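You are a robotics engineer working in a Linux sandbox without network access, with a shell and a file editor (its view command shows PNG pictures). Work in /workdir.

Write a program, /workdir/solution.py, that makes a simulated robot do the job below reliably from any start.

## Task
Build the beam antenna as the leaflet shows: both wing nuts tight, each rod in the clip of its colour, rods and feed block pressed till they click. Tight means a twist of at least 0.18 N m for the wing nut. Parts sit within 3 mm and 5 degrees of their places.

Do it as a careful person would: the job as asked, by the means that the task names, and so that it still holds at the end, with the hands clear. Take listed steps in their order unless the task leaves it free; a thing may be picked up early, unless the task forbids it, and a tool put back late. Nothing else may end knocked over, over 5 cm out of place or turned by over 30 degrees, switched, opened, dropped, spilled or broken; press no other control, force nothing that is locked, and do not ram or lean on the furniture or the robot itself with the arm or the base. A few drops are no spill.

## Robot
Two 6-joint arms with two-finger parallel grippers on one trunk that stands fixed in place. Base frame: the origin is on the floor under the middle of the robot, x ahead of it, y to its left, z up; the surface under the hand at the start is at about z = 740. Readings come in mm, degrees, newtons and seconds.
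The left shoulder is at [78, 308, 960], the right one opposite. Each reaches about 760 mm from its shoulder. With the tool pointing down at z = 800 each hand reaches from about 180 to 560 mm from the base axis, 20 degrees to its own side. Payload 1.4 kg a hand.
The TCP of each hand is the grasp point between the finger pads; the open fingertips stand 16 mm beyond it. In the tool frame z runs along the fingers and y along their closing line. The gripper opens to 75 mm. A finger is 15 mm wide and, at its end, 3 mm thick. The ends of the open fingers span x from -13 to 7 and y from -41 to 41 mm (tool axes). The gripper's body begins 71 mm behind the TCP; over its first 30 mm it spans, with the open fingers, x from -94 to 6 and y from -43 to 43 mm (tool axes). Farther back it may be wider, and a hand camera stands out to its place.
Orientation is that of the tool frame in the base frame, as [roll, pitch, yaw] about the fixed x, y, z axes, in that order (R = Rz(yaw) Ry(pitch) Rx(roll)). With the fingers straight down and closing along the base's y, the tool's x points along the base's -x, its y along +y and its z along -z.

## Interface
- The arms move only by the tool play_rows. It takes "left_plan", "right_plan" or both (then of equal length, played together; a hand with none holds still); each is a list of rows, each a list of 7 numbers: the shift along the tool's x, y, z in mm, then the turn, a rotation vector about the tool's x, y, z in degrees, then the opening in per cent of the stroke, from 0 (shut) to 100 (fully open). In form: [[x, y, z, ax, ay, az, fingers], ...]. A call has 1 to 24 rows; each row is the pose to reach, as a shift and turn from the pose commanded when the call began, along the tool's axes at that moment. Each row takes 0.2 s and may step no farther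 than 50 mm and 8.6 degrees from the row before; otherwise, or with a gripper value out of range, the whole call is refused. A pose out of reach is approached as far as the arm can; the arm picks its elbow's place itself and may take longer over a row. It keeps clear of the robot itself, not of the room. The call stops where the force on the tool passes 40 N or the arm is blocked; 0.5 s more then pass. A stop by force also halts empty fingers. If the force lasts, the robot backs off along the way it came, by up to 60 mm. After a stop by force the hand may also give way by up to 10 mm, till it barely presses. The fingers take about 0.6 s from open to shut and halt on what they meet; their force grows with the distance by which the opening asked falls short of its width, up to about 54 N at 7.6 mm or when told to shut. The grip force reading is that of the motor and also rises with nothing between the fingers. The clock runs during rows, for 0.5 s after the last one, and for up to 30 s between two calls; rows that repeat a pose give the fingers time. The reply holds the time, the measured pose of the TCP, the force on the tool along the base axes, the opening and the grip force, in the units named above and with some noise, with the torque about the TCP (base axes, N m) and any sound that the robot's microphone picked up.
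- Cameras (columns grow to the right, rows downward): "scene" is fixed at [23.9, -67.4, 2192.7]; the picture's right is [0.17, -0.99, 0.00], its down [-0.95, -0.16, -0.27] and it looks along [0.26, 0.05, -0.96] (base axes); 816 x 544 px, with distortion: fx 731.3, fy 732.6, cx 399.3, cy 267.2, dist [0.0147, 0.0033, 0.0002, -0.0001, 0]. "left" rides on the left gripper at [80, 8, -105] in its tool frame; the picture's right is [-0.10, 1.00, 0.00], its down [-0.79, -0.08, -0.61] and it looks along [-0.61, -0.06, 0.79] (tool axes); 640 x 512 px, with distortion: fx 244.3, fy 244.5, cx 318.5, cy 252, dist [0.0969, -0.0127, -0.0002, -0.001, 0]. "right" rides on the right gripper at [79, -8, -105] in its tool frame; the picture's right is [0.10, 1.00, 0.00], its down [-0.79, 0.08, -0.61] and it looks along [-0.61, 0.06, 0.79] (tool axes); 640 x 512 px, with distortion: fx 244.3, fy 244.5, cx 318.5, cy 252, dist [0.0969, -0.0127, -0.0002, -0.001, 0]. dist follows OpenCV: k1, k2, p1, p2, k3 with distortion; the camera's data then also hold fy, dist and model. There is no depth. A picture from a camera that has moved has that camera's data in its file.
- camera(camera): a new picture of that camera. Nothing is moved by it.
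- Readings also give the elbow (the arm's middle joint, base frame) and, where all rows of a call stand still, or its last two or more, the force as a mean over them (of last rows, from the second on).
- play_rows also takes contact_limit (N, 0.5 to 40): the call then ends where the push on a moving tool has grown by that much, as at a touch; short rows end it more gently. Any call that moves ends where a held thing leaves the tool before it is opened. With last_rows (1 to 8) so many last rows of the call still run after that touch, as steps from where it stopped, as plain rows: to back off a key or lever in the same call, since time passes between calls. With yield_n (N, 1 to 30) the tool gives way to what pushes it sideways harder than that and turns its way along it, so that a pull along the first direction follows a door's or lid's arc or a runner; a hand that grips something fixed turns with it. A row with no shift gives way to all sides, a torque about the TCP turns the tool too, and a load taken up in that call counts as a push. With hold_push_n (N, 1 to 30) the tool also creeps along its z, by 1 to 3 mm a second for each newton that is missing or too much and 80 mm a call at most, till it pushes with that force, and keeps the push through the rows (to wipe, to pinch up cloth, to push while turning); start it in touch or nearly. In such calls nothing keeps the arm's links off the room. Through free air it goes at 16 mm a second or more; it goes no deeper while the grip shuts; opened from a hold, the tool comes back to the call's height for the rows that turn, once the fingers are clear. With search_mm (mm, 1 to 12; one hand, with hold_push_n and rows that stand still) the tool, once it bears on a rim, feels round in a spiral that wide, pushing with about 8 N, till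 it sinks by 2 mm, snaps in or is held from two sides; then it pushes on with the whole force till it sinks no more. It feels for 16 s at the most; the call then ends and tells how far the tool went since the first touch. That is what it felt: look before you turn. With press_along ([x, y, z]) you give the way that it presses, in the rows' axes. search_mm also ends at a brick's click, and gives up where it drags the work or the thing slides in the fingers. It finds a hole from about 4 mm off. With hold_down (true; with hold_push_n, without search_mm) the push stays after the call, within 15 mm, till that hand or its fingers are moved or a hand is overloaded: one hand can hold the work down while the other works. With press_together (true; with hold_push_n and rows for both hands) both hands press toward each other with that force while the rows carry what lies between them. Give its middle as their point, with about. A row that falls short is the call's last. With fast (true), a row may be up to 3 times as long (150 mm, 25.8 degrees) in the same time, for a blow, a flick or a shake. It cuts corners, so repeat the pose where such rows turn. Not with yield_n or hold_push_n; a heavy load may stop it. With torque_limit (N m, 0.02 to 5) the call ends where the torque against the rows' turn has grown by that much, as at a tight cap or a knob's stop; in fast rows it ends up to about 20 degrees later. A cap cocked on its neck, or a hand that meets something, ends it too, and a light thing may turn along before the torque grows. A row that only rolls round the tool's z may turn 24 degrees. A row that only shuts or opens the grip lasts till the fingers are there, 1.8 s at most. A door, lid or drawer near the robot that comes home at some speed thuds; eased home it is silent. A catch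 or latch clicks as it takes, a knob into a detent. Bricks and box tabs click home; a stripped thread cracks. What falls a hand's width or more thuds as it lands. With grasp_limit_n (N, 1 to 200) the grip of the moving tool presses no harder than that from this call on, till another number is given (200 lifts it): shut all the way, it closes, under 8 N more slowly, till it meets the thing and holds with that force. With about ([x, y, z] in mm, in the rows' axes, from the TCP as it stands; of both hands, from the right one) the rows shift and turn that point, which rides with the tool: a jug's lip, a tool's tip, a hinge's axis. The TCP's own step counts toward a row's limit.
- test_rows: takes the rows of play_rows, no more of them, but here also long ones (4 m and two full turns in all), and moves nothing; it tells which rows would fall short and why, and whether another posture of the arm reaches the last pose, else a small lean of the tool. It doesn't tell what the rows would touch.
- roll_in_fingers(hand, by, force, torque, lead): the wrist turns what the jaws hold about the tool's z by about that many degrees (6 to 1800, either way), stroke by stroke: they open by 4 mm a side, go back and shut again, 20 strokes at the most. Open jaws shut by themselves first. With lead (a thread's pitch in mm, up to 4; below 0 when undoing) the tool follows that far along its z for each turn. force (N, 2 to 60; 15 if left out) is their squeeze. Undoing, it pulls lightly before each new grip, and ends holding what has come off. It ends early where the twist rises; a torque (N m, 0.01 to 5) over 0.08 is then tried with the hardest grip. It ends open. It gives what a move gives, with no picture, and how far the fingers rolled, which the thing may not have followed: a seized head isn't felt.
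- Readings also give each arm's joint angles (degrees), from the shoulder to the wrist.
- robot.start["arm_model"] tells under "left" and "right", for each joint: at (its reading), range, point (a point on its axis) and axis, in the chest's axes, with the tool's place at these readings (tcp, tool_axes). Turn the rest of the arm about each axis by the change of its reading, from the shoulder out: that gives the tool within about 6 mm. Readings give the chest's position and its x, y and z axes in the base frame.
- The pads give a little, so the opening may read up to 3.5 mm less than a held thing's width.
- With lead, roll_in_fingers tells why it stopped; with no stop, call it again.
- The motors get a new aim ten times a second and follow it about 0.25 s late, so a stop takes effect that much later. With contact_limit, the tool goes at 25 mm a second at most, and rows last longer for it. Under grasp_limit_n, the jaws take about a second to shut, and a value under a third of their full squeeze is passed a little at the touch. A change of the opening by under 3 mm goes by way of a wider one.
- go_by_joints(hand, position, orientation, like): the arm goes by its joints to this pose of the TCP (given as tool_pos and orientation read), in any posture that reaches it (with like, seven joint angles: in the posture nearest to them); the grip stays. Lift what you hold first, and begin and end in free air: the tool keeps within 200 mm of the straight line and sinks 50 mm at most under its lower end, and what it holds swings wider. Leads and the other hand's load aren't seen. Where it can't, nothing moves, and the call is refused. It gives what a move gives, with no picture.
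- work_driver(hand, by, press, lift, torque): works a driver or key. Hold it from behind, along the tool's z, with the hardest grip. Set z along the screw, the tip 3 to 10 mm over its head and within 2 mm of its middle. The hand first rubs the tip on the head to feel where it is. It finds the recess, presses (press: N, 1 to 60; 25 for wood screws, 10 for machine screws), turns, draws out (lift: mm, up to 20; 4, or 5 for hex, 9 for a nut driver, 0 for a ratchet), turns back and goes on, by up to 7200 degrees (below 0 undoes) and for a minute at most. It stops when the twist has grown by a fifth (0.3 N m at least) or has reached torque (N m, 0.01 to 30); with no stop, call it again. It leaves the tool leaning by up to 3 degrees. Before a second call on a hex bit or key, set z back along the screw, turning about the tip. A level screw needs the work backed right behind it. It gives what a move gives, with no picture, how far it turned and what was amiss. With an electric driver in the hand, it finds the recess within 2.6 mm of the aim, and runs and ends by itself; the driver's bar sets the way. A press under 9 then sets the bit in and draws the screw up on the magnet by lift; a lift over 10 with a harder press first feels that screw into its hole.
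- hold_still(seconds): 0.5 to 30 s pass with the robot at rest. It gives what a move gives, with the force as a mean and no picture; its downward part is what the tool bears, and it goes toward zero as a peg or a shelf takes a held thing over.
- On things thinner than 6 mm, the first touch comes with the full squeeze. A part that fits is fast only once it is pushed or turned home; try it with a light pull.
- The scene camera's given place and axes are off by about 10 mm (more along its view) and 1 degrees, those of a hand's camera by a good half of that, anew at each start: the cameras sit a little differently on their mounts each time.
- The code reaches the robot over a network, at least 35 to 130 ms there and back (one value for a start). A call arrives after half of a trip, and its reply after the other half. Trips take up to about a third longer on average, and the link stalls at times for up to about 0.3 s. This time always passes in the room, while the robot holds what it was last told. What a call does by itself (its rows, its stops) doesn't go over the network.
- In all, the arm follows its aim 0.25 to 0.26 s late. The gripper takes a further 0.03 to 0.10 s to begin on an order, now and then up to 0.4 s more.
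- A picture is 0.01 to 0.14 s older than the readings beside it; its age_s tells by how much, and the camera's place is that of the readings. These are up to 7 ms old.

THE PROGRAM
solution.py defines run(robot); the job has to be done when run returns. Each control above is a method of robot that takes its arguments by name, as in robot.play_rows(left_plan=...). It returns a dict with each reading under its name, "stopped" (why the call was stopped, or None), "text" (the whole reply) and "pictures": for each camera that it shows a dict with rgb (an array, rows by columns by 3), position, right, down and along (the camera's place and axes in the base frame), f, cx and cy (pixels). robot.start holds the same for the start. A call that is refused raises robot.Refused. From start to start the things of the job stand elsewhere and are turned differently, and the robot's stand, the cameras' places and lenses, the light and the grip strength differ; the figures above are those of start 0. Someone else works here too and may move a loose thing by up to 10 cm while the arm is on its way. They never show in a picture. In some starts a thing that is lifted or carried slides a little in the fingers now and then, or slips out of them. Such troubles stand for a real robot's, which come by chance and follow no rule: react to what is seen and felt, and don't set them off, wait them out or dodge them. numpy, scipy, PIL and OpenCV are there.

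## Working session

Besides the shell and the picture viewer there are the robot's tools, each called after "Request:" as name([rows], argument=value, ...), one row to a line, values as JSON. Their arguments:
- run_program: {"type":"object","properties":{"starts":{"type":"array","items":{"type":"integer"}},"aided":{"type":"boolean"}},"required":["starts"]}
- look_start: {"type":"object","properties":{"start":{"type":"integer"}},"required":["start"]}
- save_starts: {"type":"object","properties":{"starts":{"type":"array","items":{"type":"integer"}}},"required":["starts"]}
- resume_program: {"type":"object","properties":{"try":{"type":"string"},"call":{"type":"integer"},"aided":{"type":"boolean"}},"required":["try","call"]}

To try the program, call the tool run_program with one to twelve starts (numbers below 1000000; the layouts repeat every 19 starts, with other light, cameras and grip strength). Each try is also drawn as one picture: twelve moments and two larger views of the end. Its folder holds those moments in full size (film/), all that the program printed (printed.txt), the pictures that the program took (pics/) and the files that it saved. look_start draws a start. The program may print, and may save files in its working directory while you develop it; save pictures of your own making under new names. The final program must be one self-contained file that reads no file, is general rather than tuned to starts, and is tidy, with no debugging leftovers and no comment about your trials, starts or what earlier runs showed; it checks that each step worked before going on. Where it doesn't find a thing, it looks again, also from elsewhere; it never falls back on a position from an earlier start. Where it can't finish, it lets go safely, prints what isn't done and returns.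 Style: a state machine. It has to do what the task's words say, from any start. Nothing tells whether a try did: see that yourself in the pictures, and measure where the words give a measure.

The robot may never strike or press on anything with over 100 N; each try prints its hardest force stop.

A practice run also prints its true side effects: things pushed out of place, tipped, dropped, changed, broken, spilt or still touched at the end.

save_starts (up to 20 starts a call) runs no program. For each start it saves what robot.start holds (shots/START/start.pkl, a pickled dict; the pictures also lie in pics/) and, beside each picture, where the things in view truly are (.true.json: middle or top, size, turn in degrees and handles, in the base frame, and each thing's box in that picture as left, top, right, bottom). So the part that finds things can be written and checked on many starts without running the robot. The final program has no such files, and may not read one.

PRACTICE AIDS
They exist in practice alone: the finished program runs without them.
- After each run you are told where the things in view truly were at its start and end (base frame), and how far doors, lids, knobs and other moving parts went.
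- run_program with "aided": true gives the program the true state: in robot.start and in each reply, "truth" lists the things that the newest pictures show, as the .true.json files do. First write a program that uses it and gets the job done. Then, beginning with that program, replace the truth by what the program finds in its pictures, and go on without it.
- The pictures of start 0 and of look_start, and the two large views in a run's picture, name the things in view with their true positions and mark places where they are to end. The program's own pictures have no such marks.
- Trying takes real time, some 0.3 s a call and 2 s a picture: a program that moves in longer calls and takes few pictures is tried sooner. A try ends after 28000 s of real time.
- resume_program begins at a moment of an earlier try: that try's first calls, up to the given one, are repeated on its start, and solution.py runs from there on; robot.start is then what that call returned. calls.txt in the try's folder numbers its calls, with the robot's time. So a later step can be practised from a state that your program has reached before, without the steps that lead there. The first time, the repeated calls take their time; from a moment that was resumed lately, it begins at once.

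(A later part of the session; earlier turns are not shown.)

Request:
run_program(starts=[96,78,88,92,89,91,93,86], aided=true)

```text
start 96: the program ran to its end; ended at 168 s after 78 calls; force stops 0; side effects: none; picture: runs/036_start96/film.png
truly, at the start (base frame, mm): mast bracket middle [425.0, 64.0, 758.0], turned -20.0 degrees; black antenna rod middle [500.0, 208.0, 768.0], turned 0.0 degrees; white antenna rod middle [421.0, -575.0, 757.0], turned 16.0 degrees; brown antenna rod middle [723.0, 187.0, 752.0], turned -15.0 degrees; red antenna rod middle [536.0, -489.0, 762.0], turned 22.0 degrees; orange antenna rod middle [395.0, 236.0, 764.0], turned -138.0 degrees; yellow antenna rod middle [495.0, -307.0, 764.0], turned 157.0 degrees; green antenna rod middle [570.0, 208.0, 768.0], turned 0.0 degrees; blue antenna rod middle [349.0, -503.0, 752.0], turned -170.0 degrees; purple feed block middle [665.0, -422.0, 767.0], turned -3.0 degrees; wing nut middle [345.0, 29.0, 750.0], turned -36.0 degrees; wing nut middle [405.0, -354.0, 762.0], turned -174.0 degrees; antenna boom middle [560.0, -130.0, 782.0], turned -90.0 degrees; beam antenna work board middle [535.0, -130.0, 759.0], turned -90.0 degrees
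truly, at the end (base frame, mm): mast bracket middle [560.0, 59.0, 792.0], turned 90.0 degrees; black antenna rod middle [500.0, 208.0, 768.0], turned 0.0 degrees; white antenna rod middle [408.0, -578.0, 753.0], turned -23.0 degrees; brown antenna rod middle [393.0, -114.0, 764.0], turned -108.0 degrees; red antenna rod middle [536.0, -489.0, 762.0], turned 22.0 degrees; orange antenna rod middle [395.0, 236.0, 764.0], turned -138.0 degrees; yellow antenna rod middle [495.0, -307.0, 764.0], turned 157.0 degrees; green antenna rod middle [570.0, 208.0, 768.0], turned 0.0 degrees; blue antenna rod middle [349.0, -503.0, 752.0], turned -170.0 degrees; purple feed block middle [665.0, -422.0, 767.0], turned -3.0 degrees; wing nut middle [345.0, 29.0, 750.0], turned -36.0 degrees; wing nut middle [405.0, -354.0, 762.0], turned -174.0 degrees; antenna boom middle [560.0, -130.0, 782.0], turned -90.0 degrees; beam antenna work board middle [535.0, -130.0, 759.0], turned -90.0 degrees; clothes brush middle [855.0, 180.0, 757.0], turned -170.0 degrees; beam antenna leaflet middle [843.0, -206.0, 873.0], turned -97.0 degrees
stopped
cpu 65 MB 198

start 78: the program ran to its end; ended at 211 s after 89 calls; force stops 0; side effects: none; picture: runs/036_start78/film.png
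truly, at the start (base frame, mm): mast bracket middle [430.0, -113.0, 758.0], turned -107.0 degrees; black antenna rod middle [450.0, 158.0, 768.0], turned 0.0 degrees; white antenna rod middle [329.0, -516.0, 768.0], turned 14.0 degrees; brown antenna rod middle [545.0, 150.0, 764.0], turned -6.0 degrees; red antenna rod middle [449.0, -585.0, 764.0], turned 164.0 degrees; orange antenna rod middle [697.0, 145.0, 750.0], turned 133.0 degrees; yellow antenna rod middle [637.0, -187.0, 764.0], turned 179.0 degrees; green antenna rod middle [330.0, 185.0, 764.0], turned 153.0 degrees; blue antenna rod middle [393.0, -375.0, 764.0], turned -88.0 degrees; purple feed block middle [558.0, -491.0, 762.0], turned 133.0 degrees; wing nut middle [559.0, -173.0, 762.0], turned -52.0 degrees; wing nut middle [514.0, -461.0, 762.0], turned 36.0 degrees; antenna boom middle [510.0, -180.0, 782.0], turned -90.0 degrees; beam antenna work board middle [485.0, -180.0, 759.0], turned -90.0 degrees
truly, at the end (base frame, mm): mast bracket middle [511.0, 9.0, 792.0], turned -90.0 degrees; black antenna rod middle [450.0, 158.0, 768.0], turned 0.0 degrees; white antenna rod middle [329.0, -516.0, 768.0], turned 14.0 degrees; brown antenna rod middle [545.0, 150.0, 764.0], turned -6.0 degrees; orange antenna rod middle [354.0, 85.0, 762.0], turned -113.0 degrees; yellow antenna rod middle [637.0, -187.0, 764.0], turned 179.0 degrees; green antenna rod middle [360.0, 180.0, 764.0], turned 152.0 degrees; blue antenna rod middle [393.0, -375.0, 764.0], turned -88.0 degrees; purple feed block middle [558.0, -491.0, 762.0], turned -47.0 degrees; wing nut middle [559.0, -173.0, 762.0], turned -52.0 degrees; antenna boom middle [510.0, -180.0, 782.0], turned -90.0 degrees; beam antenna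 work board middle [485.0, -180.0, 759.0], turned -90.0 degrees; teal t-shirt middle [429.0, 435.0, 778.0], its own corners (two of the hem, then the upper outer ends) [[438.0, 557.0, 746.0], [419.0, 409.0, 745.0], [486.0, 429.0, 745.0], [453.0, 473.0, 750.0]], the middle of its top edge [455.0, 478.0, 770.0], 18% lying open; laundry basket middle [425.0, 440.0, 780.0], turned -90.0 degrees; clothes brush middle [805.0, 130.0, 757.0], turned -170.0 degrees; beam antenna leaflet middle [796.0, -195.0, 873.0], turned -92.0 degrees
stopped
cpu 85 MB 212

start 88: the program ran to its end; ended at 146 s after 77 calls; force stops 0; side effects: none; picture: runs/036_start88/film.png
truly, at the start (base frame, mm): mast bracket middle [387.0, -315.0, 758.0], turned 4.0 degrees; black antenna rod middle [629.0, 71.0, 764.0], turned 3.0 degrees; white antenna rod middle [352.0, -441.0, 768.0], turned -135.0 degrees; brown antenna rod middle [564.0, 156.0, 764.0], turned 1.0 degrees; red antenna rod middle [642.0, -507.0, 764.0], turned 100.0 degrees; orange antenna rod middle [342.0, 198.0, 764.0], turned 150.0 degrees; yellow antenna rod middle [611.0, -407.0, 764.0], turned -58.0 degrees; green antenna rod middle [424.0, 223.0, 764.0], turned -178.0 degrees; blue antenna rod middle [450.0, -468.0, 768.0], turned 0.0 degrees; purple feed block middle [356.0, -546.0, 767.0], turned 75.0 degrees; wing nut middle [422.0, -63.0, 762.0], turned 125.0 degrees; wing nut middle [554.0, 1.0, 762.0], turned 172.0 degrees; teal t-shirt middle [429.0, 486.0, 778.0], its own corners (two of the hem, then the upper outer ends) [[437.0, 607.0, 746.0], [418.0, 459.0, 745.0], [486.0, 480.0, 745.0], [453.0, 523.0, 750.0]], the middle of its top edge [455.0, 528.0, 770.0], 18% lying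 open; laundry basket middle [425.0, 490.0, 780.0], turned -90.0 degrees; antenna boom middle [510.0, -130.0, 782.0], turned -90.0 degrees; beam antenna work board middle [485.0, -130.0, 759.0], turned -90.0 degrees
truly, at the end (base frame, mm): mast bracket middle [511.0, 60.0, 792.0], turned 90.0 degrees; black antenna rod middle [629.0, 71.0, 764.0], turned 3.0 degrees; white antenna rod middle [352.0, -441.0, 768.0], turned -135.0 degrees; brown antenna rod middle [564.0, 156.0, 764.0], turned 1.0 degrees; red antenna rod middle [642.0, -507.0, 764.0], turned 100.0 degrees; orange antenna rod middle [342.0, 198.0, 764.0], turned 150.0 degrees; yellow antenna rod middle [611.0, -407.0, 764.0], turned -58.0 degrees; green antenna rod middle [424.0, 223.0, 764.0], turned -178.0 degrees; blue antenna rod middle [450.0, -468.0, 768.0], turned 0.0 degrees; purple feed block middle [356.0, -546.0, 767.0], turned 75.0 degrees; wing nut middle [422.0, -63.0, 762.0], turned 125.0 degrees; wing nut middle [356.0, 78.0, 762.0], turned 104.0 degrees; antenna boom middle [510.0, -130.0, 782.0], turned -90.0 degrees; beam antenna work board middle [485.0, -130.0, 759.0], turned -90.0 degrees; teal t-shirt middle [429.0, 486.0, 778.0], its own corners (two of the hem, then the upper outer ends) [[437.0, 607.0, 746.0], [418.0, 459.0, 745.0], [486.0, 480.0, 745.0], [453.0, 523.0, 750.0]], the middle of its top edge [455.0, 528.0, 770.0], 18% lying open; laundry basket middle [425.0, 490.0, 780.0], turned -90.0 degrees
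stopped
cpu 34 MB 186

start 92: the program ran to its end; ended at 332 s after 185 calls; force stops 0; side effects: none; picture: runs/036_start92/film.png
truly, at the start (base frame, mm): mast bracket middle [381.0, -186.0, 758.0], turned 161.0 degrees; black antenna rod middle [500.0, 208.0, 768.0], turned 0.0 degrees; white antenna rod middle [448.0, -372.0, 768.0], turned 90.0 degrees; brown antenna rod middle [726.0, 190.0, 752.0], turned 3.0 degrees; red antenna rod middle [570.0, -468.0, 768.0], turned 0.0 degrees; orange antenna rod middle [487.0, 1.0, 764.0], turned 165.0 degrees; yellow antenna rod middle [392.0, -465.0, 764.0], turned 22.0 degrees; green antenna rod middle [570.0, 208.0, 768.0], turned 0.0 degrees; blue antenna rod middle [532.0, -469.0, 764.0], turned 1.0 degrees; purple feed block middle [461.0, -431.0, 767.0], turned -38.0 degrees; wing nut middle [513.0, -326.0, 762.0], turned 65.0 degrees; wing nut middle [645.0, -48.0, 762.0], turned 164.0 degrees; teal t-shirt middle [479.0, 485.0, 778.0], its own corners (two of the hem, then the upper outer ends) [[488.0, 607.0, 746.0], [469.0, 459.0, 745.0], [536.0, 479.0, 745.0], [503.0, 523.0, 750.0]], the middle of its top edge [505.0, 527.0, 770.0], 18% lying open; laundry basket middle [475.0, 490.0, 780.0], turned -90.0 degrees; antenna boom middle [560.0, -130.0, 782.0], turned -90.0 degrees; beam antenna work board middle [535.0, -130.0, 759.0], turned -90.0 degrees
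truly, at the end (base frame, mm): mast bracket middle [561.0, 59.0, 792.0], turned -91.0 degrees; black antenna rod middle [500.0, 208.0, 768.0], turned 0.0 degrees; white antenna rod middle [448.0, -372.0, 768.0], turned 90.0 degrees; brown antenna rod middle [386.0, 61.0, 764.0], turned -32.0 degrees; red antenna rod middle [570.0, -468.0, 768.0], turned 0.0 degrees; orange antenna rod middle [487.0, 1.0, 764.0], turned 161.0 degrees; yellow antenna rod middle [392.0, -465.0, 764.0], turned 22.0 degrees; green antenna rod middle [570.0, 208.0, 768.0], turned 0.0 degrees; blue antenna rod middle [532.0, -469.0, 764.0], turned 1.0 degrees; purple feed block middle [461.0, -431.0, 767.0], turned -38.0 degrees; wing nut middle [513.0, -326.0, 762.0], turned 65.0 degrees; antenna boom middle [560.0, -130.0, 782.0], turned -90.0 degrees; beam antenna work board middle [535.0, -130.0, 759.0], turned -90.0 degrees; clothes brush middle [855.0, 180.0, 757.0], turned -170.0 degrees; beam antenna leaflet middle [829.0, -149.0, 873.0], turned -91.0 degrees; folded teal t-shirt middle [738.0, 419.0, 771.0], turned -89.0 degrees
stopped
cpu 83 MB 197 49:L nut 1

start 89: the program ran to its end; ended at 110 s after 53 calls; force stops 0; side effects: none; picture: runs/036_start89/film.png
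truly, at the start (base frame, mm): mast bracket middle [377.0, 56.0, 758.0], turned -3.0 degrees; black antenna rod middle [343.0, 371.0, 752.0], turned 5.0 degrees; white antenna rod middle [400.0, -244.0, 768.0], turned -35.0 degrees; brown antenna rod middle [692.0, 319.0, 764.0], turned 93.0 degrees; red antenna rod middle [562.0, -338.0, 764.0], turned 13.0 degrees; orange antenna rod middle [411.0, 143.0, 764.0], turned 58.0 degrees; yellow antenna rod middle [633.0, -306.0, 764.0], turned 11.0 degrees; green antenna rod middle [528.0, 415.0, 764.0], turned -171.0 degrees; blue antenna rod middle [500.0, -268.0, 768.0], turned 0.0 degrees; purple feed block middle [469.0, -60.0, 767.0], turned -160.0 degrees; wing nut middle [475.0, -13.0, 762.0], turned 173.0 degrees; wing nut middle [630.0, -92.0, 762.0], turned -98.0 degrees; antenna boom middle [560.0, 70.0, 782.0], turned -90.0 degrees; beam antenna work board middle [535.0, 70.0, 759.0], turned -90.0 degrees
truly, at the end (base frame, mm): mast bracket middle [561.0, 258.0, 792.0], turned 90.0 degrees; black antenna rod middle [343.0, 371.0, 752.0], turned 5.0 degrees; white antenna rod middle [400.0, -244.0, 768.0], turned -35.0 degrees; brown antenna rod middle [692.0, 319.0, 764.0], turned 93.0 degrees; red antenna rod middle [562.0, -338.0, 764.0], turned 13.0 degrees; orange antenna rod middle [411.0, 143.0, 764.0], turned 58.0 degrees; yellow antenna rod middle [633.0, -306.0, 764.0], turned 11.0 degrees; green antenna rod middle [528.0, 415.0, 764.0], turned -171.0 degrees; blue antenna rod middle [500.0, -268.0, 768.0], turned 0.0 degrees; purple feed block middle [469.0, -60.0, 767.0], turned -160.0 degrees; wing nut middle [475.0, -13.0, 762.0], turned 173.0 degrees; wing nut middle [630.0, -92.0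, 762.0], turned -98.0 degrees; antenna boom middle [560.0, 70.0, 782.0], turned -90.0 degrees; beam antenna work board middle [535.0, 70.0, 759.0], turned -90.0 degrees; clothes brush middle [855.0, 380.0, 757.0], turned -170.0 degrees; beam antenna leaflet middle [835.0, 57.0, 873.0], turned -96.0 degrees
stopped
cpu 32 MB 188

start 91: the program ran to its end; ended at 178 s after 96 calls; force stops 0; side effects: none; picture: runs/036_start91/film.png
truly, at the start (base frame, mm): mast bracket middle [304.0, -179.0, 753.0], turned -90.0 degrees; black antenna rod middle [408.0, 255.0, 764.0], turned -96.0 degrees; white antenna rod middle [429.0, -424.0, 768.0], turned 65.0 degrees; brown antenna rod middle [646.0, 270.0, 764.0], turned -19.0 degrees; red antenna rod middle [568.0, -196.0, 764.0], turned -18.0 degrees; orange antenna rod middle [549.0, 229.0, 764.0], turned -179.0 degrees; yellow antenna rod middle [578.0, -407.0, 763.0], turned 153.0 degrees; green antenna rod middle [398.0, 144.0, 762.0], turned 103.0 degrees; blue antenna rod middle [448.0, -270.0, 764.0], turned 166.0 degrees; purple feed block middle [461.0, -162.0, 767.0], turned -150.0 degrees; wing nut middle [578.0, 27.0, 762.0], turned 8.0 degrees; wing nut middle [292.0, 165.0, 746.0], turned -70.0 degrees; teal t-shirt middle [429.0, 585.0, 778.0], its own corners (two of the hem, then the upper outer ends) [[438.0, 707.0, 746.0], [419.0, 559.0, 745.0], [486.0, 579.0, 745.0], [453.0, 623.0, 750.0]], the middle of its top edge [455.0, 628.0, 770.0], 18% lying open; laundry basket middle [425.0, 590.0, 780.0], turned -90.0 degrees
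truly, at the end (base frame, mm): mast bracket middle [511.0, 160.0, 792.0], turned 89.0 degrees; black antenna rod middle [408.0, 255.0, 764.0], turned -96.0 degrees; white antenna rod middle [429.0, -424.0, 768.0], turned 65.0 degrees; brown antenna rod middle [646.0, 270.0, 764.0], turned -19.0 degrees; red antenna rod middle [568.0, -196.0, 764.0], turned -18.0 degrees; orange antenna rod middle [549.0, 229.0, 764.0], turned -179.0 degrees; yellow antenna rod middle [413.0, -167.0, 762.0], turned -166.0 degrees; green antenna rod middle [398.0, 144.0, 762.0], turned 91.0 degrees; blue antenna rod middle [448.0, -270.0, 764.0], turned 166.0 degrees; purple feed block middle [461.0, -162.0, 767.0], turned -150.0 degrees; wing nut middle [578.0, 27.0, 762.0], turned 8.0 degrees; wing nut middle [292.0, 165.0, 746.0], turned -70.0 degrees; antenna boom middle [510.0, -30.0, 782.0], turned -90.0 degrees; beam antenna work board middle [485.0, -30.0, 759.0], turned -90.0 degrees; clothes brush middle [805.0, 280.0, 757.0], turned -170.0 degrees; beam antenna leaflet middle [789.0, -61.0, 873.0], turned -88.0 degrees
stopped
cpu 51 MB 187

start 93: the program ran to its end; ended at 235 s after 86 calls; force stops 0; side effects: none; picture: runs/036_start93/film.png
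truly, at the start (base frame, mm): mast bracket middle [306.0, -137.0, 755.0], turned 103.0 degrees; black antenna rod middle [638.0, 261.0, 764.0], turned 88.0 degrees; white antenna rod middle [351.0, -385.0, 768.0], turned 145.0 degrees; brown antenna rod middle [603.0, 33.0, 764.0], turned 162.0 degrees; red antenna rod middle [607.0, -254.0, 764.0], turned 5.0 degrees; orange antenna rod middle [345.0, 164.0, 764.0], turned -142.0 degrees; yellow antenna rod middle [465.0, -549.0, 764.0], turned 6.0 degrees; green antenna rod middle [610.0, 156.0, 764.0], turned -84.0 degrees; blue antenna rod middle [684.0, -488.0, 752.0], turned -40.0 degrees; purple feed block middle [456.0, -38.0, 767.0], turned 120.0 degrees; wing nut middle [441.0, 16.0, 762.0], turned 167.0 degrees; wing nut middle [412.0, -89.0, 762.0], turned 111.0 degrees; teal t-shirt middle [429.0, 485.0, 778.0], its own corners (two of the hem, then the upper outer ends) [[438.0, 607.0, 746.0], [419.0, 459.0, 745.0], [486.0, 479.0, 745.0], [453.0, 523.0, 750.0]], the middle of its top edge [455.0, 528.0, 770.0], 18% lying open; laundry basket middle [425.0, 490.0, 780.0], turned -90.0 degrees; antenna boom middle [510.0, -130.0, 782.0], turned -90.0 degrees; beam antenna work board middle [485.0, -130.0, 759.0], turned -90.0 degrees
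truly, at the end (base frame, mm): mast bracket middle [511.0, 60.0, 792.0], turned -90.0 degrees; black antenna rod middle [638.0, 261.0, 764.0], turned 88.0 degrees; white antenna rod middle [351.0, -385.0, 768.0], turned 145.0 degrees; brown antenna rod middle [603.0, 33.0, 764.0], turned 162.0 degrees; red antenna rod middle [607.0, -254.0, 764.0], turned 5.0 degrees; orange antenna rod middle [345.0, 164.0, 764.0], turned -142.0 degrees; yellow antenna rod middle [465.0, -549.0, 764.0], turned 6.0 degrees; green antenna rod middle [610.0, 156.0, 764.0], turned -84.0 degrees; blue antenna rod middle [684.0, -488.0, 752.0], turned -40.0 degrees; purple feed block middle [456.0, -38.0, 767.0], turned 120.0 degrees; wing nut middle [441.0, 16.0, 762.0], turned 167.0 degrees; antenna boom middle [510.0, -130.0, 782.0], turned -90.0 degrees; beam antenna work board middle [485.0, -130.0, 759.0], turned -90.0 degrees; clothes brush middle [805.0, 180.0, 757.0], turned -170.0 degrees; beam antenna leaflet middle [763.0, -204.0, 873.0], turned -90.0 degrees; folded teal t-shirt middle [688.0, 419.0, 771.0], turned -89.0 degrees
stopped
cpu 119 MB 213

start 86: the program ran to its end; ended at 226 s after 107 calls; force stops 0; side effects: none; picture: runs/036_start86/film.png
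truly, at the start (base frame, mm): mast bracket middle [371.0, -109.0, 758.0], turned 4.0 degrees; black antenna rod middle [552.0, 261.0, 764.0], turned 9.0 degrees; white antenna rod middle [639.0, -366.0, 750.0], turned -160.0 degrees; brown antenna rod middle [291.0, 365.0, 762.0], turned 21.0 degrees; red antenna rod middle [616.0, -243.0, 754.0], turned 84.0 degrees; orange antenna rod middle [346.0, 197.0, 764.0], turned -81.0 degrees; yellow antenna rod middle [241.0, -275.0, 750.0], turned -174.0 degrees; green antenna rod middle [459.0, 413.0, 764.0], turned 92.0 degrees; blue antenna rod middle [339.0, -214.0, 764.0], turned 156.0 degrees; purple feed block middle [503.0, -135.0, 767.0], turned -23.0 degrees; wing nut middle [249.0, 83.0, 745.0], turned 121.0 degrees; wing nut middle [515.0, -54.0, 762.0], turned -94.0 degrees; antenna boom middle [460.0, 20.0, 782.0], turned -90.0 degrees; beam antenna work board middle [435.0, 20.0, 759.0], turned -90.0 degrees
truly, at the end (base frame, mm): mast bracket middle [461.0, 208.0, 792.0], turned 90.0 degrees; black antenna rod middle [552.0, 261.0, 764.0], turned 9.0 degrees; white antenna rod middle [639.0, -366.0, 750.0], turned -160.0 degrees; brown antenna rod middle [291.0, 365.0, 762.0], turned 21.0 degrees; red antenna rod middle [616.0, -243.0, 754.0], turned 84.0 degrees; orange antenna rod middle [346.0, 197.0, 764.0], turned -81.0 degrees; yellow antenna rod middle [241.0, -275.0, 750.0], turned -174.0 degrees; green antenna rod middle [459.0, 413.0, 764.0], turned 92.0 degrees; blue antenna rod middle [339.0, -214.0, 764.0], turned 156.0 degrees; purple feed block middle [503.0, -135.0, 767.0], turned -23.0 degrees; wing nut middle [515.0, -54.0, 762.0], turned -94.0 degrees; antenna boom middle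 [460.0, 20.0, 782.0], turned -90.0 degrees; beam antenna work board middle [435.0, 20.0, 759.0], turned -90.0 degrees; clothes brush middle [755.0, 330.0, 757.0], turned -170.0 degrees; beam antenna leaflet middle [757.0, 42.0, 873.0], turned -96.0 degrees; folded teal t-shirt middle [638.0, 569.0, 771.0], turned -89.0 degrees
stopped
cpu 55 MB 188 41:L nut 2 79:L bracket
```

```bash
cd /workdir; for s in 96 78 88 92 89 91 93 86; do echo "== $s"; awk '/== LIFT bracket/{p=1} p' runs/036_start$s/log.txt | grep -E "arrived|tap|press|put|offset|==" | grep -v truth | sed -e 's/^\[\([0-9]*\) [0-9.]*\] */\1 /' -e 's/  */ /g' -e 's/\[ /[/g' -e 's/ cpu.*//' | cut -c1-120 | head -16; done
```

```text
== 96
64 == LIFT bracket
65 arrived 2 [-1.47 -0.79 -0.68 0.15 0.32 -0.01] [0.4 -0.9 -3. ]
65 == CARRY bracket
67 arrived 2 [0.56 -0.68 1.31 -0.19 0.06 0.01] [-0.3 -0.1 -1.7]
68 arrived 2 [-0.21 1.01 -0.47 0.11 0.13 0.35] [-1.1 1.2 -0.9]
68 == INSERT bracket
70 arrived 2 [0.52 0.26 1.62 0.07 0.03 -0.15] [-0.3 -0.8 -0.6]
72 arrived 1 [-0.7 -0.27 -4.46 0.07 0.18 0.03] [-1.1 -0.4 2.2]
73 tap 1 [0.72 -0.35 0. ] [-0. 0.] [0.69 -0.21 0.42 -0.17 -0.34 0.06] [-1.1 -0.4 2.2] False
73 == PRESS bracket
74 press 3 [-1.04 0.12 -0.64 -0. -0.12 -0.16] [0.6 0.3 3.2] False
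77 arrived 2 [0.35 0.33 0.63 -0. -0.24 0.09] [0.9 -0.1 -0.8]
78 offset bracket 0.64 [-0.5 0.38 0.85 -0.78 -0.9 -0.63]
78 == CHOOSE
== 78
76 == LIFT bracket
77 arrived 2 [0.44 -0.21 -0.74 -0.05 -0.11 -0.1 ] [-0.3 -1.4 -2.2]
77 == CARRY bracket
79 arrived 2 [0.66 -0.38 1.52 0.21 -0.21 -0.23] [-2.4 -1.3 -1.1]
79 == INSERT bracket
81 arrived 2 [0.57 0.44 -0.41 0.16 -0.04 -0. ] [0.7 0.5 -0.6]
83 arrived 1 [-0.84 -0.09 -5.01 0.07 0.11 0.02] [-0.5 1.1 3. ]
84 tap 1 [0.66 0.45 0. ] [-0. 0.] [0.79 0.62 0.53 -0.04 -0.29 0.1 ] [-0.5 1.1 3. ] False
84 == PRESS bracket
85 press 3 [0.2 -1.11 0.36 -0.07 0. -0.01] [0. 0.1 2.5] False
88 arrived 2 [-0.79 -0.53 0.9 -0.24 -0.34 -0.13] [1.6 0.2 -0.1]
89 offset bracket 0.72 [0.12 0.26 0.49 0.48 -0.7 0.99]
89 == CHOOSE
== 88
64 == LIFT bracket
65 arrived 2 [-2.42 -0.63 -0.69 -0.08 0.54 0.09] [0.5 0.6 -2.1]
65 == CARRY bracket
67 arrived 2 [2.61 0.55 0.32 0.04 -0.83 0.07] [-1.5 -1.5 -1.1]
67 == INSERT bracket
69 arrived 2 [1.16 1.28 1.04 0.06 -0.64 0.05] [-0.9 -1.4 -0.5]
71 arrived 1 [0.55 -0.24 -5.52 0.14 -0.15 0. ] [-0.6 -0.5 1.3]
72 tap 1 [0.63 0.49 0. ] [-0. 0.] [0.14 0.69 0.81 -0.11 0.09 0.01] [-0.6 -0.5 1.3] False
72 == PRESS bracket
73 press 3 [0.52 -0.82 0.99 -0.14 0.03 -0.04] [-0.8 -0.2 4.8] False
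76 arrived 2 [-1.28 -1.61 0.86 -0.16 0.21 -0.08] [0.7 -0.2 -0.4]
77 offset bracket 0.73 [0.01 1.11 0.45 -0.43 -0.54 -0.55]
77 == CHOOSE
== 92
82 == LIFT bracket
83 arrived 2 [-0.82 -0.44 -1.36 -0.08 -0.04 0.17] [0.1 0.4 -2.2]
83 == CARRY bracket
85 arrived 2 [2.63 1.01 3.14 0.21 -0.65 0.13] [0. -0.1 -0.6]
85 == PUT_DOWN bracket
87 arrived 0 [3.16 -0.25 2.31 0.28 -0.61 -0.04] [0.9 0.5 -1. ]
88 arrived 1 [-0.1 -0.82 -2.09 -0.32 0.04 -0.06] [-1.6 -0.9 1.4]
88 put [0.09 0.81 0.57 0.31 -0.04 0.08] [-1.6 -0.9 1.4]
90 arrived 2 [-1.01 1.07 0.07 0.42 0.06 0.29] [-0.1 0.6 -0.9]
91 == CHOOSE
91 == PICK nut 1
92 arrived 2 [0.45 -0.17 1.07 0.02 -0.03 -0.11] [-1.1 -1.3 0.4]
93 arrived 2 [1.4 -0.02 1.9 0.17 -0.5 0.01] [0.5 0.1 0.8]
95 arrived 2 [1.83 0.06 0.78 0.1 -0.51 -0.21] [-0.2 0. -0.3]
97 arrived 0 [1.34 0.35 0.55 -0.1 -0.48 0.02] [-1.3 -0.2 0.2]
98 arrived 0 [0.35 0.75 0.35 0.08 -0.17 0.13] [0. -0.1 1.2]
== 89
40 == LIFT bracket
41 arrived 2 [0.49 -0.13 1.51 -0.1 0.15 0.11] [-0.7 0.5 -2. ]
41 == CARRY bracket
43 arrived 2 [2.08 -0.68 0.91 -0.15 -0.56 -0.14] [-0.3 -0.2 -0.4]
43 == INSERT bracket
45 arrived 2 [-0.15 0.16 -0.8 -0.13 -0.19 -0.09] [0.4 0.9 -0.6]
47 arrived 1 [0.33 0.14 -4.56 -0.24 -0.03 -0.16] [-0.4 0. 3.6]
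48 tap 1 [0.8 -0.07 0. ] [-0. 0.] [0.36 -0.61 0.85 0.15 -0.12 0.21] [-0.4 0. 3.6] False
48 == PRESS bracket
49 press 3 [-0.28 0.2 0.25 0.15 0.01 0.12] [-3. -0.1 3.2] False
52 arrived 2 [-0.05 -0.04 1.45 -0.02 -0.03 -0. ] [2.2 0.1 -0.3]
53 offset bracket 0.67 [-0.13 0.09 0.68 -1.02 -0.77 -1.11]
53 == CHOOSE
== 91
61 == LIFT bracket
62 arrived 2 [-1.11 -0.71 -0.63 -0.2 0.07 0.19] [-0.2 -0.2 -1.8]
62 == CARRY bracket
65 arrived 2 [1. -0.33 1.27 -0.2 -0.17 0.28] [-0.6 -1.7 -0.4]
65 == PUT_DOWN bracket
67 arrived 0 [-0.83 -1.54 0.04 -0.14 0.08 0.17] [-0.7 -1.3 -1.5]
68 arrived 1 [-0.1 -0.71 -1.87 0. 0.22 0.11] [0.1 -0.6 0.5]
68 put [-0.07 0.87 0.39 0. -0.21 -0.09] [0.1 -0.6 0.5]
70 arrived 2 [0.23 -0.32 1.75 0.11 0.03 -0.08] [-0.4 -0.1 -0.9]
71 == CHOOSE
71 == PICK bracket
73 arrived 2 [0.77 -0.04 -0.03 0.22 -0.05 -0.09] [0.3 -0.1 1.1]
75 arrived 2 [-1.64 1.01 0.73 0.05 0.19 -0.32] [-0.2 0.3 0.4]
76 arrived 2 [-0.74 0.42 0.52 -0.08 0.09 -0.04] [0.5 0.4 1.2]
78 arrived 0 [0.5 -0.15 2.05 -0.03 -0.04 0.05] [0. 0.4 -0.4]
79 arrived 0 [0.42 -1.24 0.09 -0.17 -0.05 -0.15] [-1.2 1.9 0.4]
== 93
72 == LIFT bracket
73 arrived 2 [-1.51 0.12 -0.15 0.16 0.26 0.01] [0.5 0.1 -1.8]
73 == CARRY bracket
76 arrived 2 [-1.55 0.9 -1.97 0.33 0.35 -0.05] [-1.2 1. 0. ]
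76 == INSERT bracket
78 arrived 2 [1.87 0.82 0.45 0. -0.36 0.02] [-0.8 0.9 -0.6]
80 arrived 1 [-0.23 -0.73 -4.88 -0.03 -0.12 -0.17] [0.7 -0.9 3.4]
81 tap 1 [0.71 -0.38 0. ] [-0. 0.] [0.94 0.68 0.59 0.01 -0.1 0.29] [0.7 -0.9 3.4] False
81 == PRESS bracket
82 press 3 [-0.75 -0.7 0.6 0.1 -0.12 -0.08] [0.5 -0.7 4.7] False
85 arrived 2 [0.29 0.08 1.54 0.19 -0.1 0.09] [1.9 -0.4 -0.5]
86 offset bracket 0.65 [-0.12 1.4 0.68 -1.49 -0.52 -1.38]
86 == CHOOSE
== 86
94 == LIFT bracket
95 arrived 2 [-1.63 0.87 0.37 0.1 0.22 0.08] [0.6 0.5 -1.6]
95 == CARRY bracket
97 arrived 2 [0.86 1.4 0.96 -0.09 -0.47 0.36] [0.4 -0.8 -1.9]
97 == INSERT bracket
99 arrived 2 [-0.42 1.41 0.84 -0.22 -0.06 -0.04] [-1.3 0.1 -0.3]
101 arrived 1 [-0.59 1.12 -4.2 -0.17 0.11 -0.13] [0.8 -0.9 5. ]
102 tap 1 [0.78 -0.19 0. ] [-0. 0.] [0.75 -0.99 0.72 0.24 -0.04 0.23] [0.8 -0.9 5. ] False
102 == PRESS bracket
103 press 3 [-0.2 -0.27 0.56 0.23 -0.04 0.13] [1.2 -0.5 4.4] False
106 arrived 2 [0.35 0.21 0.74 -0.05 -0.04 0.06] [-0.6 0.5 0. ]
107 offset bracket 0.66 [-0.15 -0.39 1. 0. -0.19 0.08]
107 == CHOOSE
```

```bash
cd /workdir; dev/lg 036_start92 30 185 " look \|arrived\|truth\| seen " | cut -c1-130 | head -90; echo; dev/lg 036_start86 36 107 " look \|arrived\|truth\| seen " | cut -c1-130 | head -50
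```

```text
32 == SEEK
32 == CHOOSE
32 plan nut 1 3.34 right 2.6 16.0 True 46.35
32 == PICK nut 1
35 follow nut 1 0.6 0.6 [-0.58 0.2 -0.0 0.0 -0.0 -0.4] [-1.6 0.4 0.0 0.4 0.0 -0.5]
43 at grasp [-0.41 0.6 -0.5 0.2 -0.6 -0.1] [1.1 0.5 -0.6]
45 grip 0.0 0.0 0.0 [0.83 4.3 0.3 7.6 -2.3 11.6] [0. 0. 0. 0. 0. 0.]
49 follow nut 1 0.08 0.2 [-1.5 -0.4 -0.3 0.9 1.5 -2.4] [-7.9 -12.5 -0.6 0.3 -0.3 11.1]
49 LOST nut 1 [84.79 81.7 752. ]
49 == SEEK
54 == SEEK
54 == CHOOSE
54 plan brown 3.33 left 6 16.0 True 41.49
54 == PICK brown
59 follow brown 0.71 0.7 [-0.4 0.0 -0.2 -0.1 0.0 0.1] [-0.1 0.2 -0.7 -0.2 -0.1 0.1 ]
61 at grasp [0.79 0.2 0.4 0.0 0.1 -0.1] [-2.5 0.5 0.6]
63 grip 4.7 0.63 0.7 [1.3 0.1 0.5 -3.7 -0.7 3.1] [0.9 1.0 -1.1 0.2 -0.4 0.2]
63 == LIFT brown
63 lift out 1 [0. 0. 26.]
64 == CARRY brown
65 load 0.81 0.8 4.7 [-0.0 -0.0 0.1 0.1 -0.1 0.0] [-0.2 -0.0 0.2 0.1 -0.5 0.1]
65 destination 2.0 False [-172.99 194.2 752. ]
65 lift out 1 [0. 0. 26.]
67 == PUT_DOWN brown
68 load 0.72 0.7 4.7 [-0.2 -0.1 0.2 0.5 -0.0 0.1] [-0.5 -0.0 0.5 0.3 -0.3 0.2]
70 put [0.9 -1.75 -0.6 -0.4 0.1 -0.2] [-1.4 0.1 1.6]
73 follow brown 0.73 0.7 [-1.6 -0.8 -0.1 -0.0 -0.0 -0.3] [-1.4 -0.8 -0.5 0.1 0.1 -0.3]
73 == CHOOSE
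73 plan bracket 1.03 right 18.5 30.5 False 50.0
73 == PICK bracket
78 follow bracket 0.73 0.7 [0.2 0.1 0.0 0.2 -0.0 0.2] [0.6 1.0 0.0 1.0 -0.0 1.1]
80 at grasp [0.19 0.1 -0.6 -0.4 0.3 -0.1] [0. 0.3 2.4]
82 grip 16.9 0.71 0.8 [1.3 -0.3 0.2 0.4 -0.1 -0.1] [0.0 -1.0 -2.3 -7.6 2.7 1.0]
82 == LIFT bracket
82 lift out 1 [0. 0. 26.]
83 == CARRY bracket
84 load 0.87 0.8 16.9 [0.1 0.0 -0.2 -0.0 0.0 -0.0] [1. 0. -0.6 0.0 1.8 0.0]
84 destination inf True [-0.1 189.05 785.6]
85 == PUT_DOWN bracket
86 load 0.83 0.8 16.9 [0.0 0.0 -0.1 0.1 -0.0 0.1] [0.2 0.1 -0.4 0.1 -0.1 0.0]
88 put [0.09 0.8 0.5 0.3 -0.0 0.0] [-1.6 -0.9 1.4]
91 follow bracket 0.64 0.8 [1.4 0.4 0.1 0.1 0.1 -1.0] [0.4 1.0 -1.3 -4.5 1.9 1.5]
91 == CHOOSE
91 plan nut 1 3.04 right 2.6 12.0 True 33.35
91 == PICK nut 1
94 follow nut 1 0.71 0.7 [-0.0 -0.0 0. -0.0 -0.0 0.1] [-0.0 -0.0 0.0 -0.3 -0.8 0.2]
98 at grasp [0.35 0.8 0.4 0.0 -0.1 0.1] [0. -0.1 1.2]
100 grip 2.0 0.0 0.0 [0.63 2. 0.1 8.2 -2.5 -0.8] [0. 0. 0. 0. 0. 0.]
100 == LIFT nut 1
100 lift out 1 [0. 0. 26.]
101 == CARRY nut 1
102 load 0.62 0.6 2.0 [-1.6 -0.1 -0.7 -0.4 -0.1 0.5] [-1.8 -0.1 -0.7 -0.0 -0.7 0.0]
102 destination 1.65 False [-152.5 65.7 752. ]
102 lift out 1 [0. 0. 26.]
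104 == PUT_DOWN nut 1
105 load 0.59 0.6 2.0 [-0.1 -0.0 -0.1 0.7 -0.0 -0.3] [0.3 -0.0 -0.9 0.1 -0.2 -0.1 ]
107 put [-0.63 -0.0 0.7 -0.2 0.0 0.0] [-0.8 -1.6 6. ]
110 follow nut 1 0.69 0.6 [0.1 -0.6 -0.0 0.0 -0.0 -2.7] [0.2 -0.5 -0.0 0.4 -0.1 -3.1]
110 == CHOOSE
110 plan bracket 0.93 left 18.5 30.5 False 45.02
110 == PICK bracket
110 lift out 1 [0. 0. 26.]
117 follow bracket 0.36 0.7 [-0.0 0.4 -0.0 -0.1 0.0 0.4] [-0.7 0.4 1.6 3.4 -1.6 -2.6]
117 == CHOOSE
117 plan bracket 1.2 left 18.5 30.5 False 51.11
117 == PICK bracket
119 follow bracket 0.74 0.7 [-0.0 0.2 0.0 0.0 0.0 -0.0] [0.3 1.3 0.3 0.1 -0.0 -0.4]
128 at grasp [-0.05 1.4 -1.4 0.2 -0.1 -0.0] [-0.4 0. 1.4]
130 grip 16.9 0.6 0.73 [0.8 -0.3 -0.4 -0.0 -0.1 0.3] [-0.2 -0.1 -3.3 9.3 -3.7 1.9]
130 == LIFT bracket
130 lift out 1 [0. 0. 26.]
131 == CARRY bracket
132 load 0.64 0.8 16.9 [0.0 -0.0 -0.0 -0.0 -0.0 -0. ] [1.6 0.4 -1.6 0.1 2.0 -0.1 ]
132 destination inf False None
133 == PUT_DOWN bracket
134 load 0.25 0.8 16.9 [0.0 0.0 0.2 -0.0 -0.1 0.0] [1.6 0.1 0.8 0.0 0.9 0.0]
136 put [2.86 -2.2 16.2 0.4 0.3 0.9] [-1.9 1.3 6.6]
139 follow bracket 0.66 0.7 [-0.7 -0.8 0.0 -0.3 0.0 -0.3] [-1.2 -2.3 0.0 -1. 0.1 0.6]
139 == CHOOSE
139 plan bracket 1.49 right 18.5 30.5 False 0.31
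139 == PICK bracket
139 lift out 1 [0. 0. 26.]
146 follow bracket 0.78 0.7 [-1.0 -2. -0.2 -0.0 0.1 -1.3] [-1.1 -2.1 0.0 -0.2 -0.4 -1.7]
149 at grasp [0.89 0.3 -0.5 0.1 -0.3 0.0] [-0.9 0.1 4.1]
151 grip 17.5 0.76 0.7 [0.8 -0.3 0.1 0.1 -0.1 -0.1] [-0.1 -0.1 0.4 -0.1 -0.8 -0.4]
151 == LIFT bracket
151 lift out 1 [0. 0. 26.]
152 == CARRY bracket
153 load 0.72 0.7 17.5 [-0.0 0.0 -0.1 0.2 -0.1 0.1] [0.0 0.0 -0.4 0.3 -0.4 0.2]
153 destination 1.49 False [-177.9 -10.8 752. ]

36 at grasp [0.4 0.23 0.2 0.0 -0.2 -0.0] [-0.4 -2.4 1.4]
38 grip 1.8 0.36 0.4 [10.9 14.8 6.2 0.9 0.1 -2.7 ] [0.5 -0.9 2.2 -2.0 -4.1 -4.0]
41 follow nut 2 0.09 0.3 [0.6 -0.0 0.0 -0.1 -0.2 2.1] [12.7 -0.4 1.5 4.1 -7.1 -27.3]
41 LOST nut 2 [-201.46 67.7 746.2]
41 == SEEK
48 == SEEK
48 == CHOOSE
48 plan nut 2 2.8 right 2.6 12.0 True 18.65
48 == PICK nut 2
53 follow nut 2 0.67 0.7 [-0.3 0.3 -0.0 -0.0 -0.1 0.8 ] [-0.0 0.2 0. -1. -1.8 0.9]
56 at grasp [-0.09 -0.7 -0.0 -0.2 0.2 0.1] [-1.1 -1.5 0.7]
58 grip 2.1 0.35 0.0 [1.5 1.3 0.3 2.4 -2.5 -0.9] [-0.5 -0.1 -0.5 3.0 -1.4 -4.8]
61 follow nut 2 0.73 0.7 [1.5 1.0 0.0 -0.7 -1.1 -6.4] [1.8 0.9 0.0 -1.4 -2.7 -7.1 ]
61 == CHOOSE
61 plan nut 2 2.86 left 2.6 12.0 True 9.06
61 == PICK nut 2
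67 follow nut 2 0.64 0.6 [-0.1 -0.3 0.1 -0.8 -0.3 -0.7] [-0.0 -0.8 0.1 -2.6 -0.8 -0.9]
70 at grasp [-0.58 -0.3 -0.2 -0.0 0.2 0.1] [1.3 -0.5 -0.4]
72 grip 2.1 0.0 0.0 [0.02 0.0 0. -0.1 0.1 0.5] [0. 0. 0. 0. 0. 0.]
75 follow nut 2 0.65 0.6 [-0.1 -0.5 0.0 -1.2 0.0 0.5] [-0.2 -0.5 0.4 -1.9 0.1 0.7]
75 == CHOOSE
75 plan bracket 0.16 left 18.5 30.5 False 20.0
75 == PICK bracket
79 follow bracket 0.05 0.0 [0.4 0.0 -0.0 -0.0 -0.0 -0.1] [3.8 2.8 0.0 -0.2 0.4 -0.5]
79 LOST bracket [-89.14 -128.8 752. ]
79 == SEEK
85 == SEEK
85 == CHOOSE
85 plan bracket 0.0 left 18.5 30.5 False 0.0
85 == PICK bracket
90 follow bracket 0.78 0.7 [-0.1 -0.2 0.0 -0.0 -0.1 0.1] [-0.1 -0.1 0.1 -0.0 -0.7 0.3]
92 at grasp [-0.31 -0.3 -0.3 -0.0 -0.0 0.1] [0.4 0.2 2.6]
94 grip 17.5 0.75 0.7 [-0.3 -0.0 0.1 -0.1 -0.2 0.0] [-0.0 0.0 0.1 -0.1 -0.1 0.1]
94 == LIFT bracket
94 lift out 1 [0. 0. 26.]
95 == CARRY bracket
96 load 0.7 0.7 17.5 [0.02 -0.0 -0.0 -0. -0.0 -0.0] [0.1 -0.0 -0.3 -0.0 0.1 -0.0]
96 destination -0.4 True [0.04 189.1 785.7 ]
97 == INSERT bracket
98 load 0.73 0.7 17.5 [-0.0 -0.0 -0.1 -0.1 -0.1 -0.1 ] [0.0 -0.0 -0.3 -0.3 -0.0 -0.2]
100 load 0.72 0.7 17.5 [0.0 -0.0 -0.0 -0.0 0.0 -0.0] [0.2 -0.0 -0.3 -0.1 0.3 -0.1]
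102 tap 1 [0.78 -0.1 0. ] [-0. 0.] [0.7 -0.9 0.7 0.2 -0.0 0.2] [0.8 -0.9 5. ] False
102 == PRESS bracket
103 press 3 [-0.2 -0.27 0.5 0.2 -0.0 0.1] [1.2 -0.5 4.4] False
107 offset bracket 0.66 [-0.1 -0.3 1. 0. -0.1 0.0]
107 == CHOOSE
```

```bash
cd /workdir; ls; ls runs | tail -20; wc -l src/*.py; cat stub.py
```

```text
build.py
dev
out
pics
runs
shots
solution.py
src
start0
stub.py
v
033_start70
034_start70
035_start78
035_start81
035_start83
035_start86
035_start88
035_start89
035_start91
035_start92
035_start93
035_start96
036_start78
036_start86
036_start88
036_start89
036_start91
036_start92
036_start93
036_start96
   102 src/a_geometry.py
   155 src/b_shapes.py
   211 src/c_views.py
   155 src/d_things.py
   184 src/e_chain.py
   213 src/f_board.py
   372 src/f_parts.py
   371 src/g_arm.py
   394 src/h_route.py
   724 src/i_job.py
  2881 total
import sys; sys.path.insert(0,'/workdir/dev'); from drive import driver; run=driver()
```

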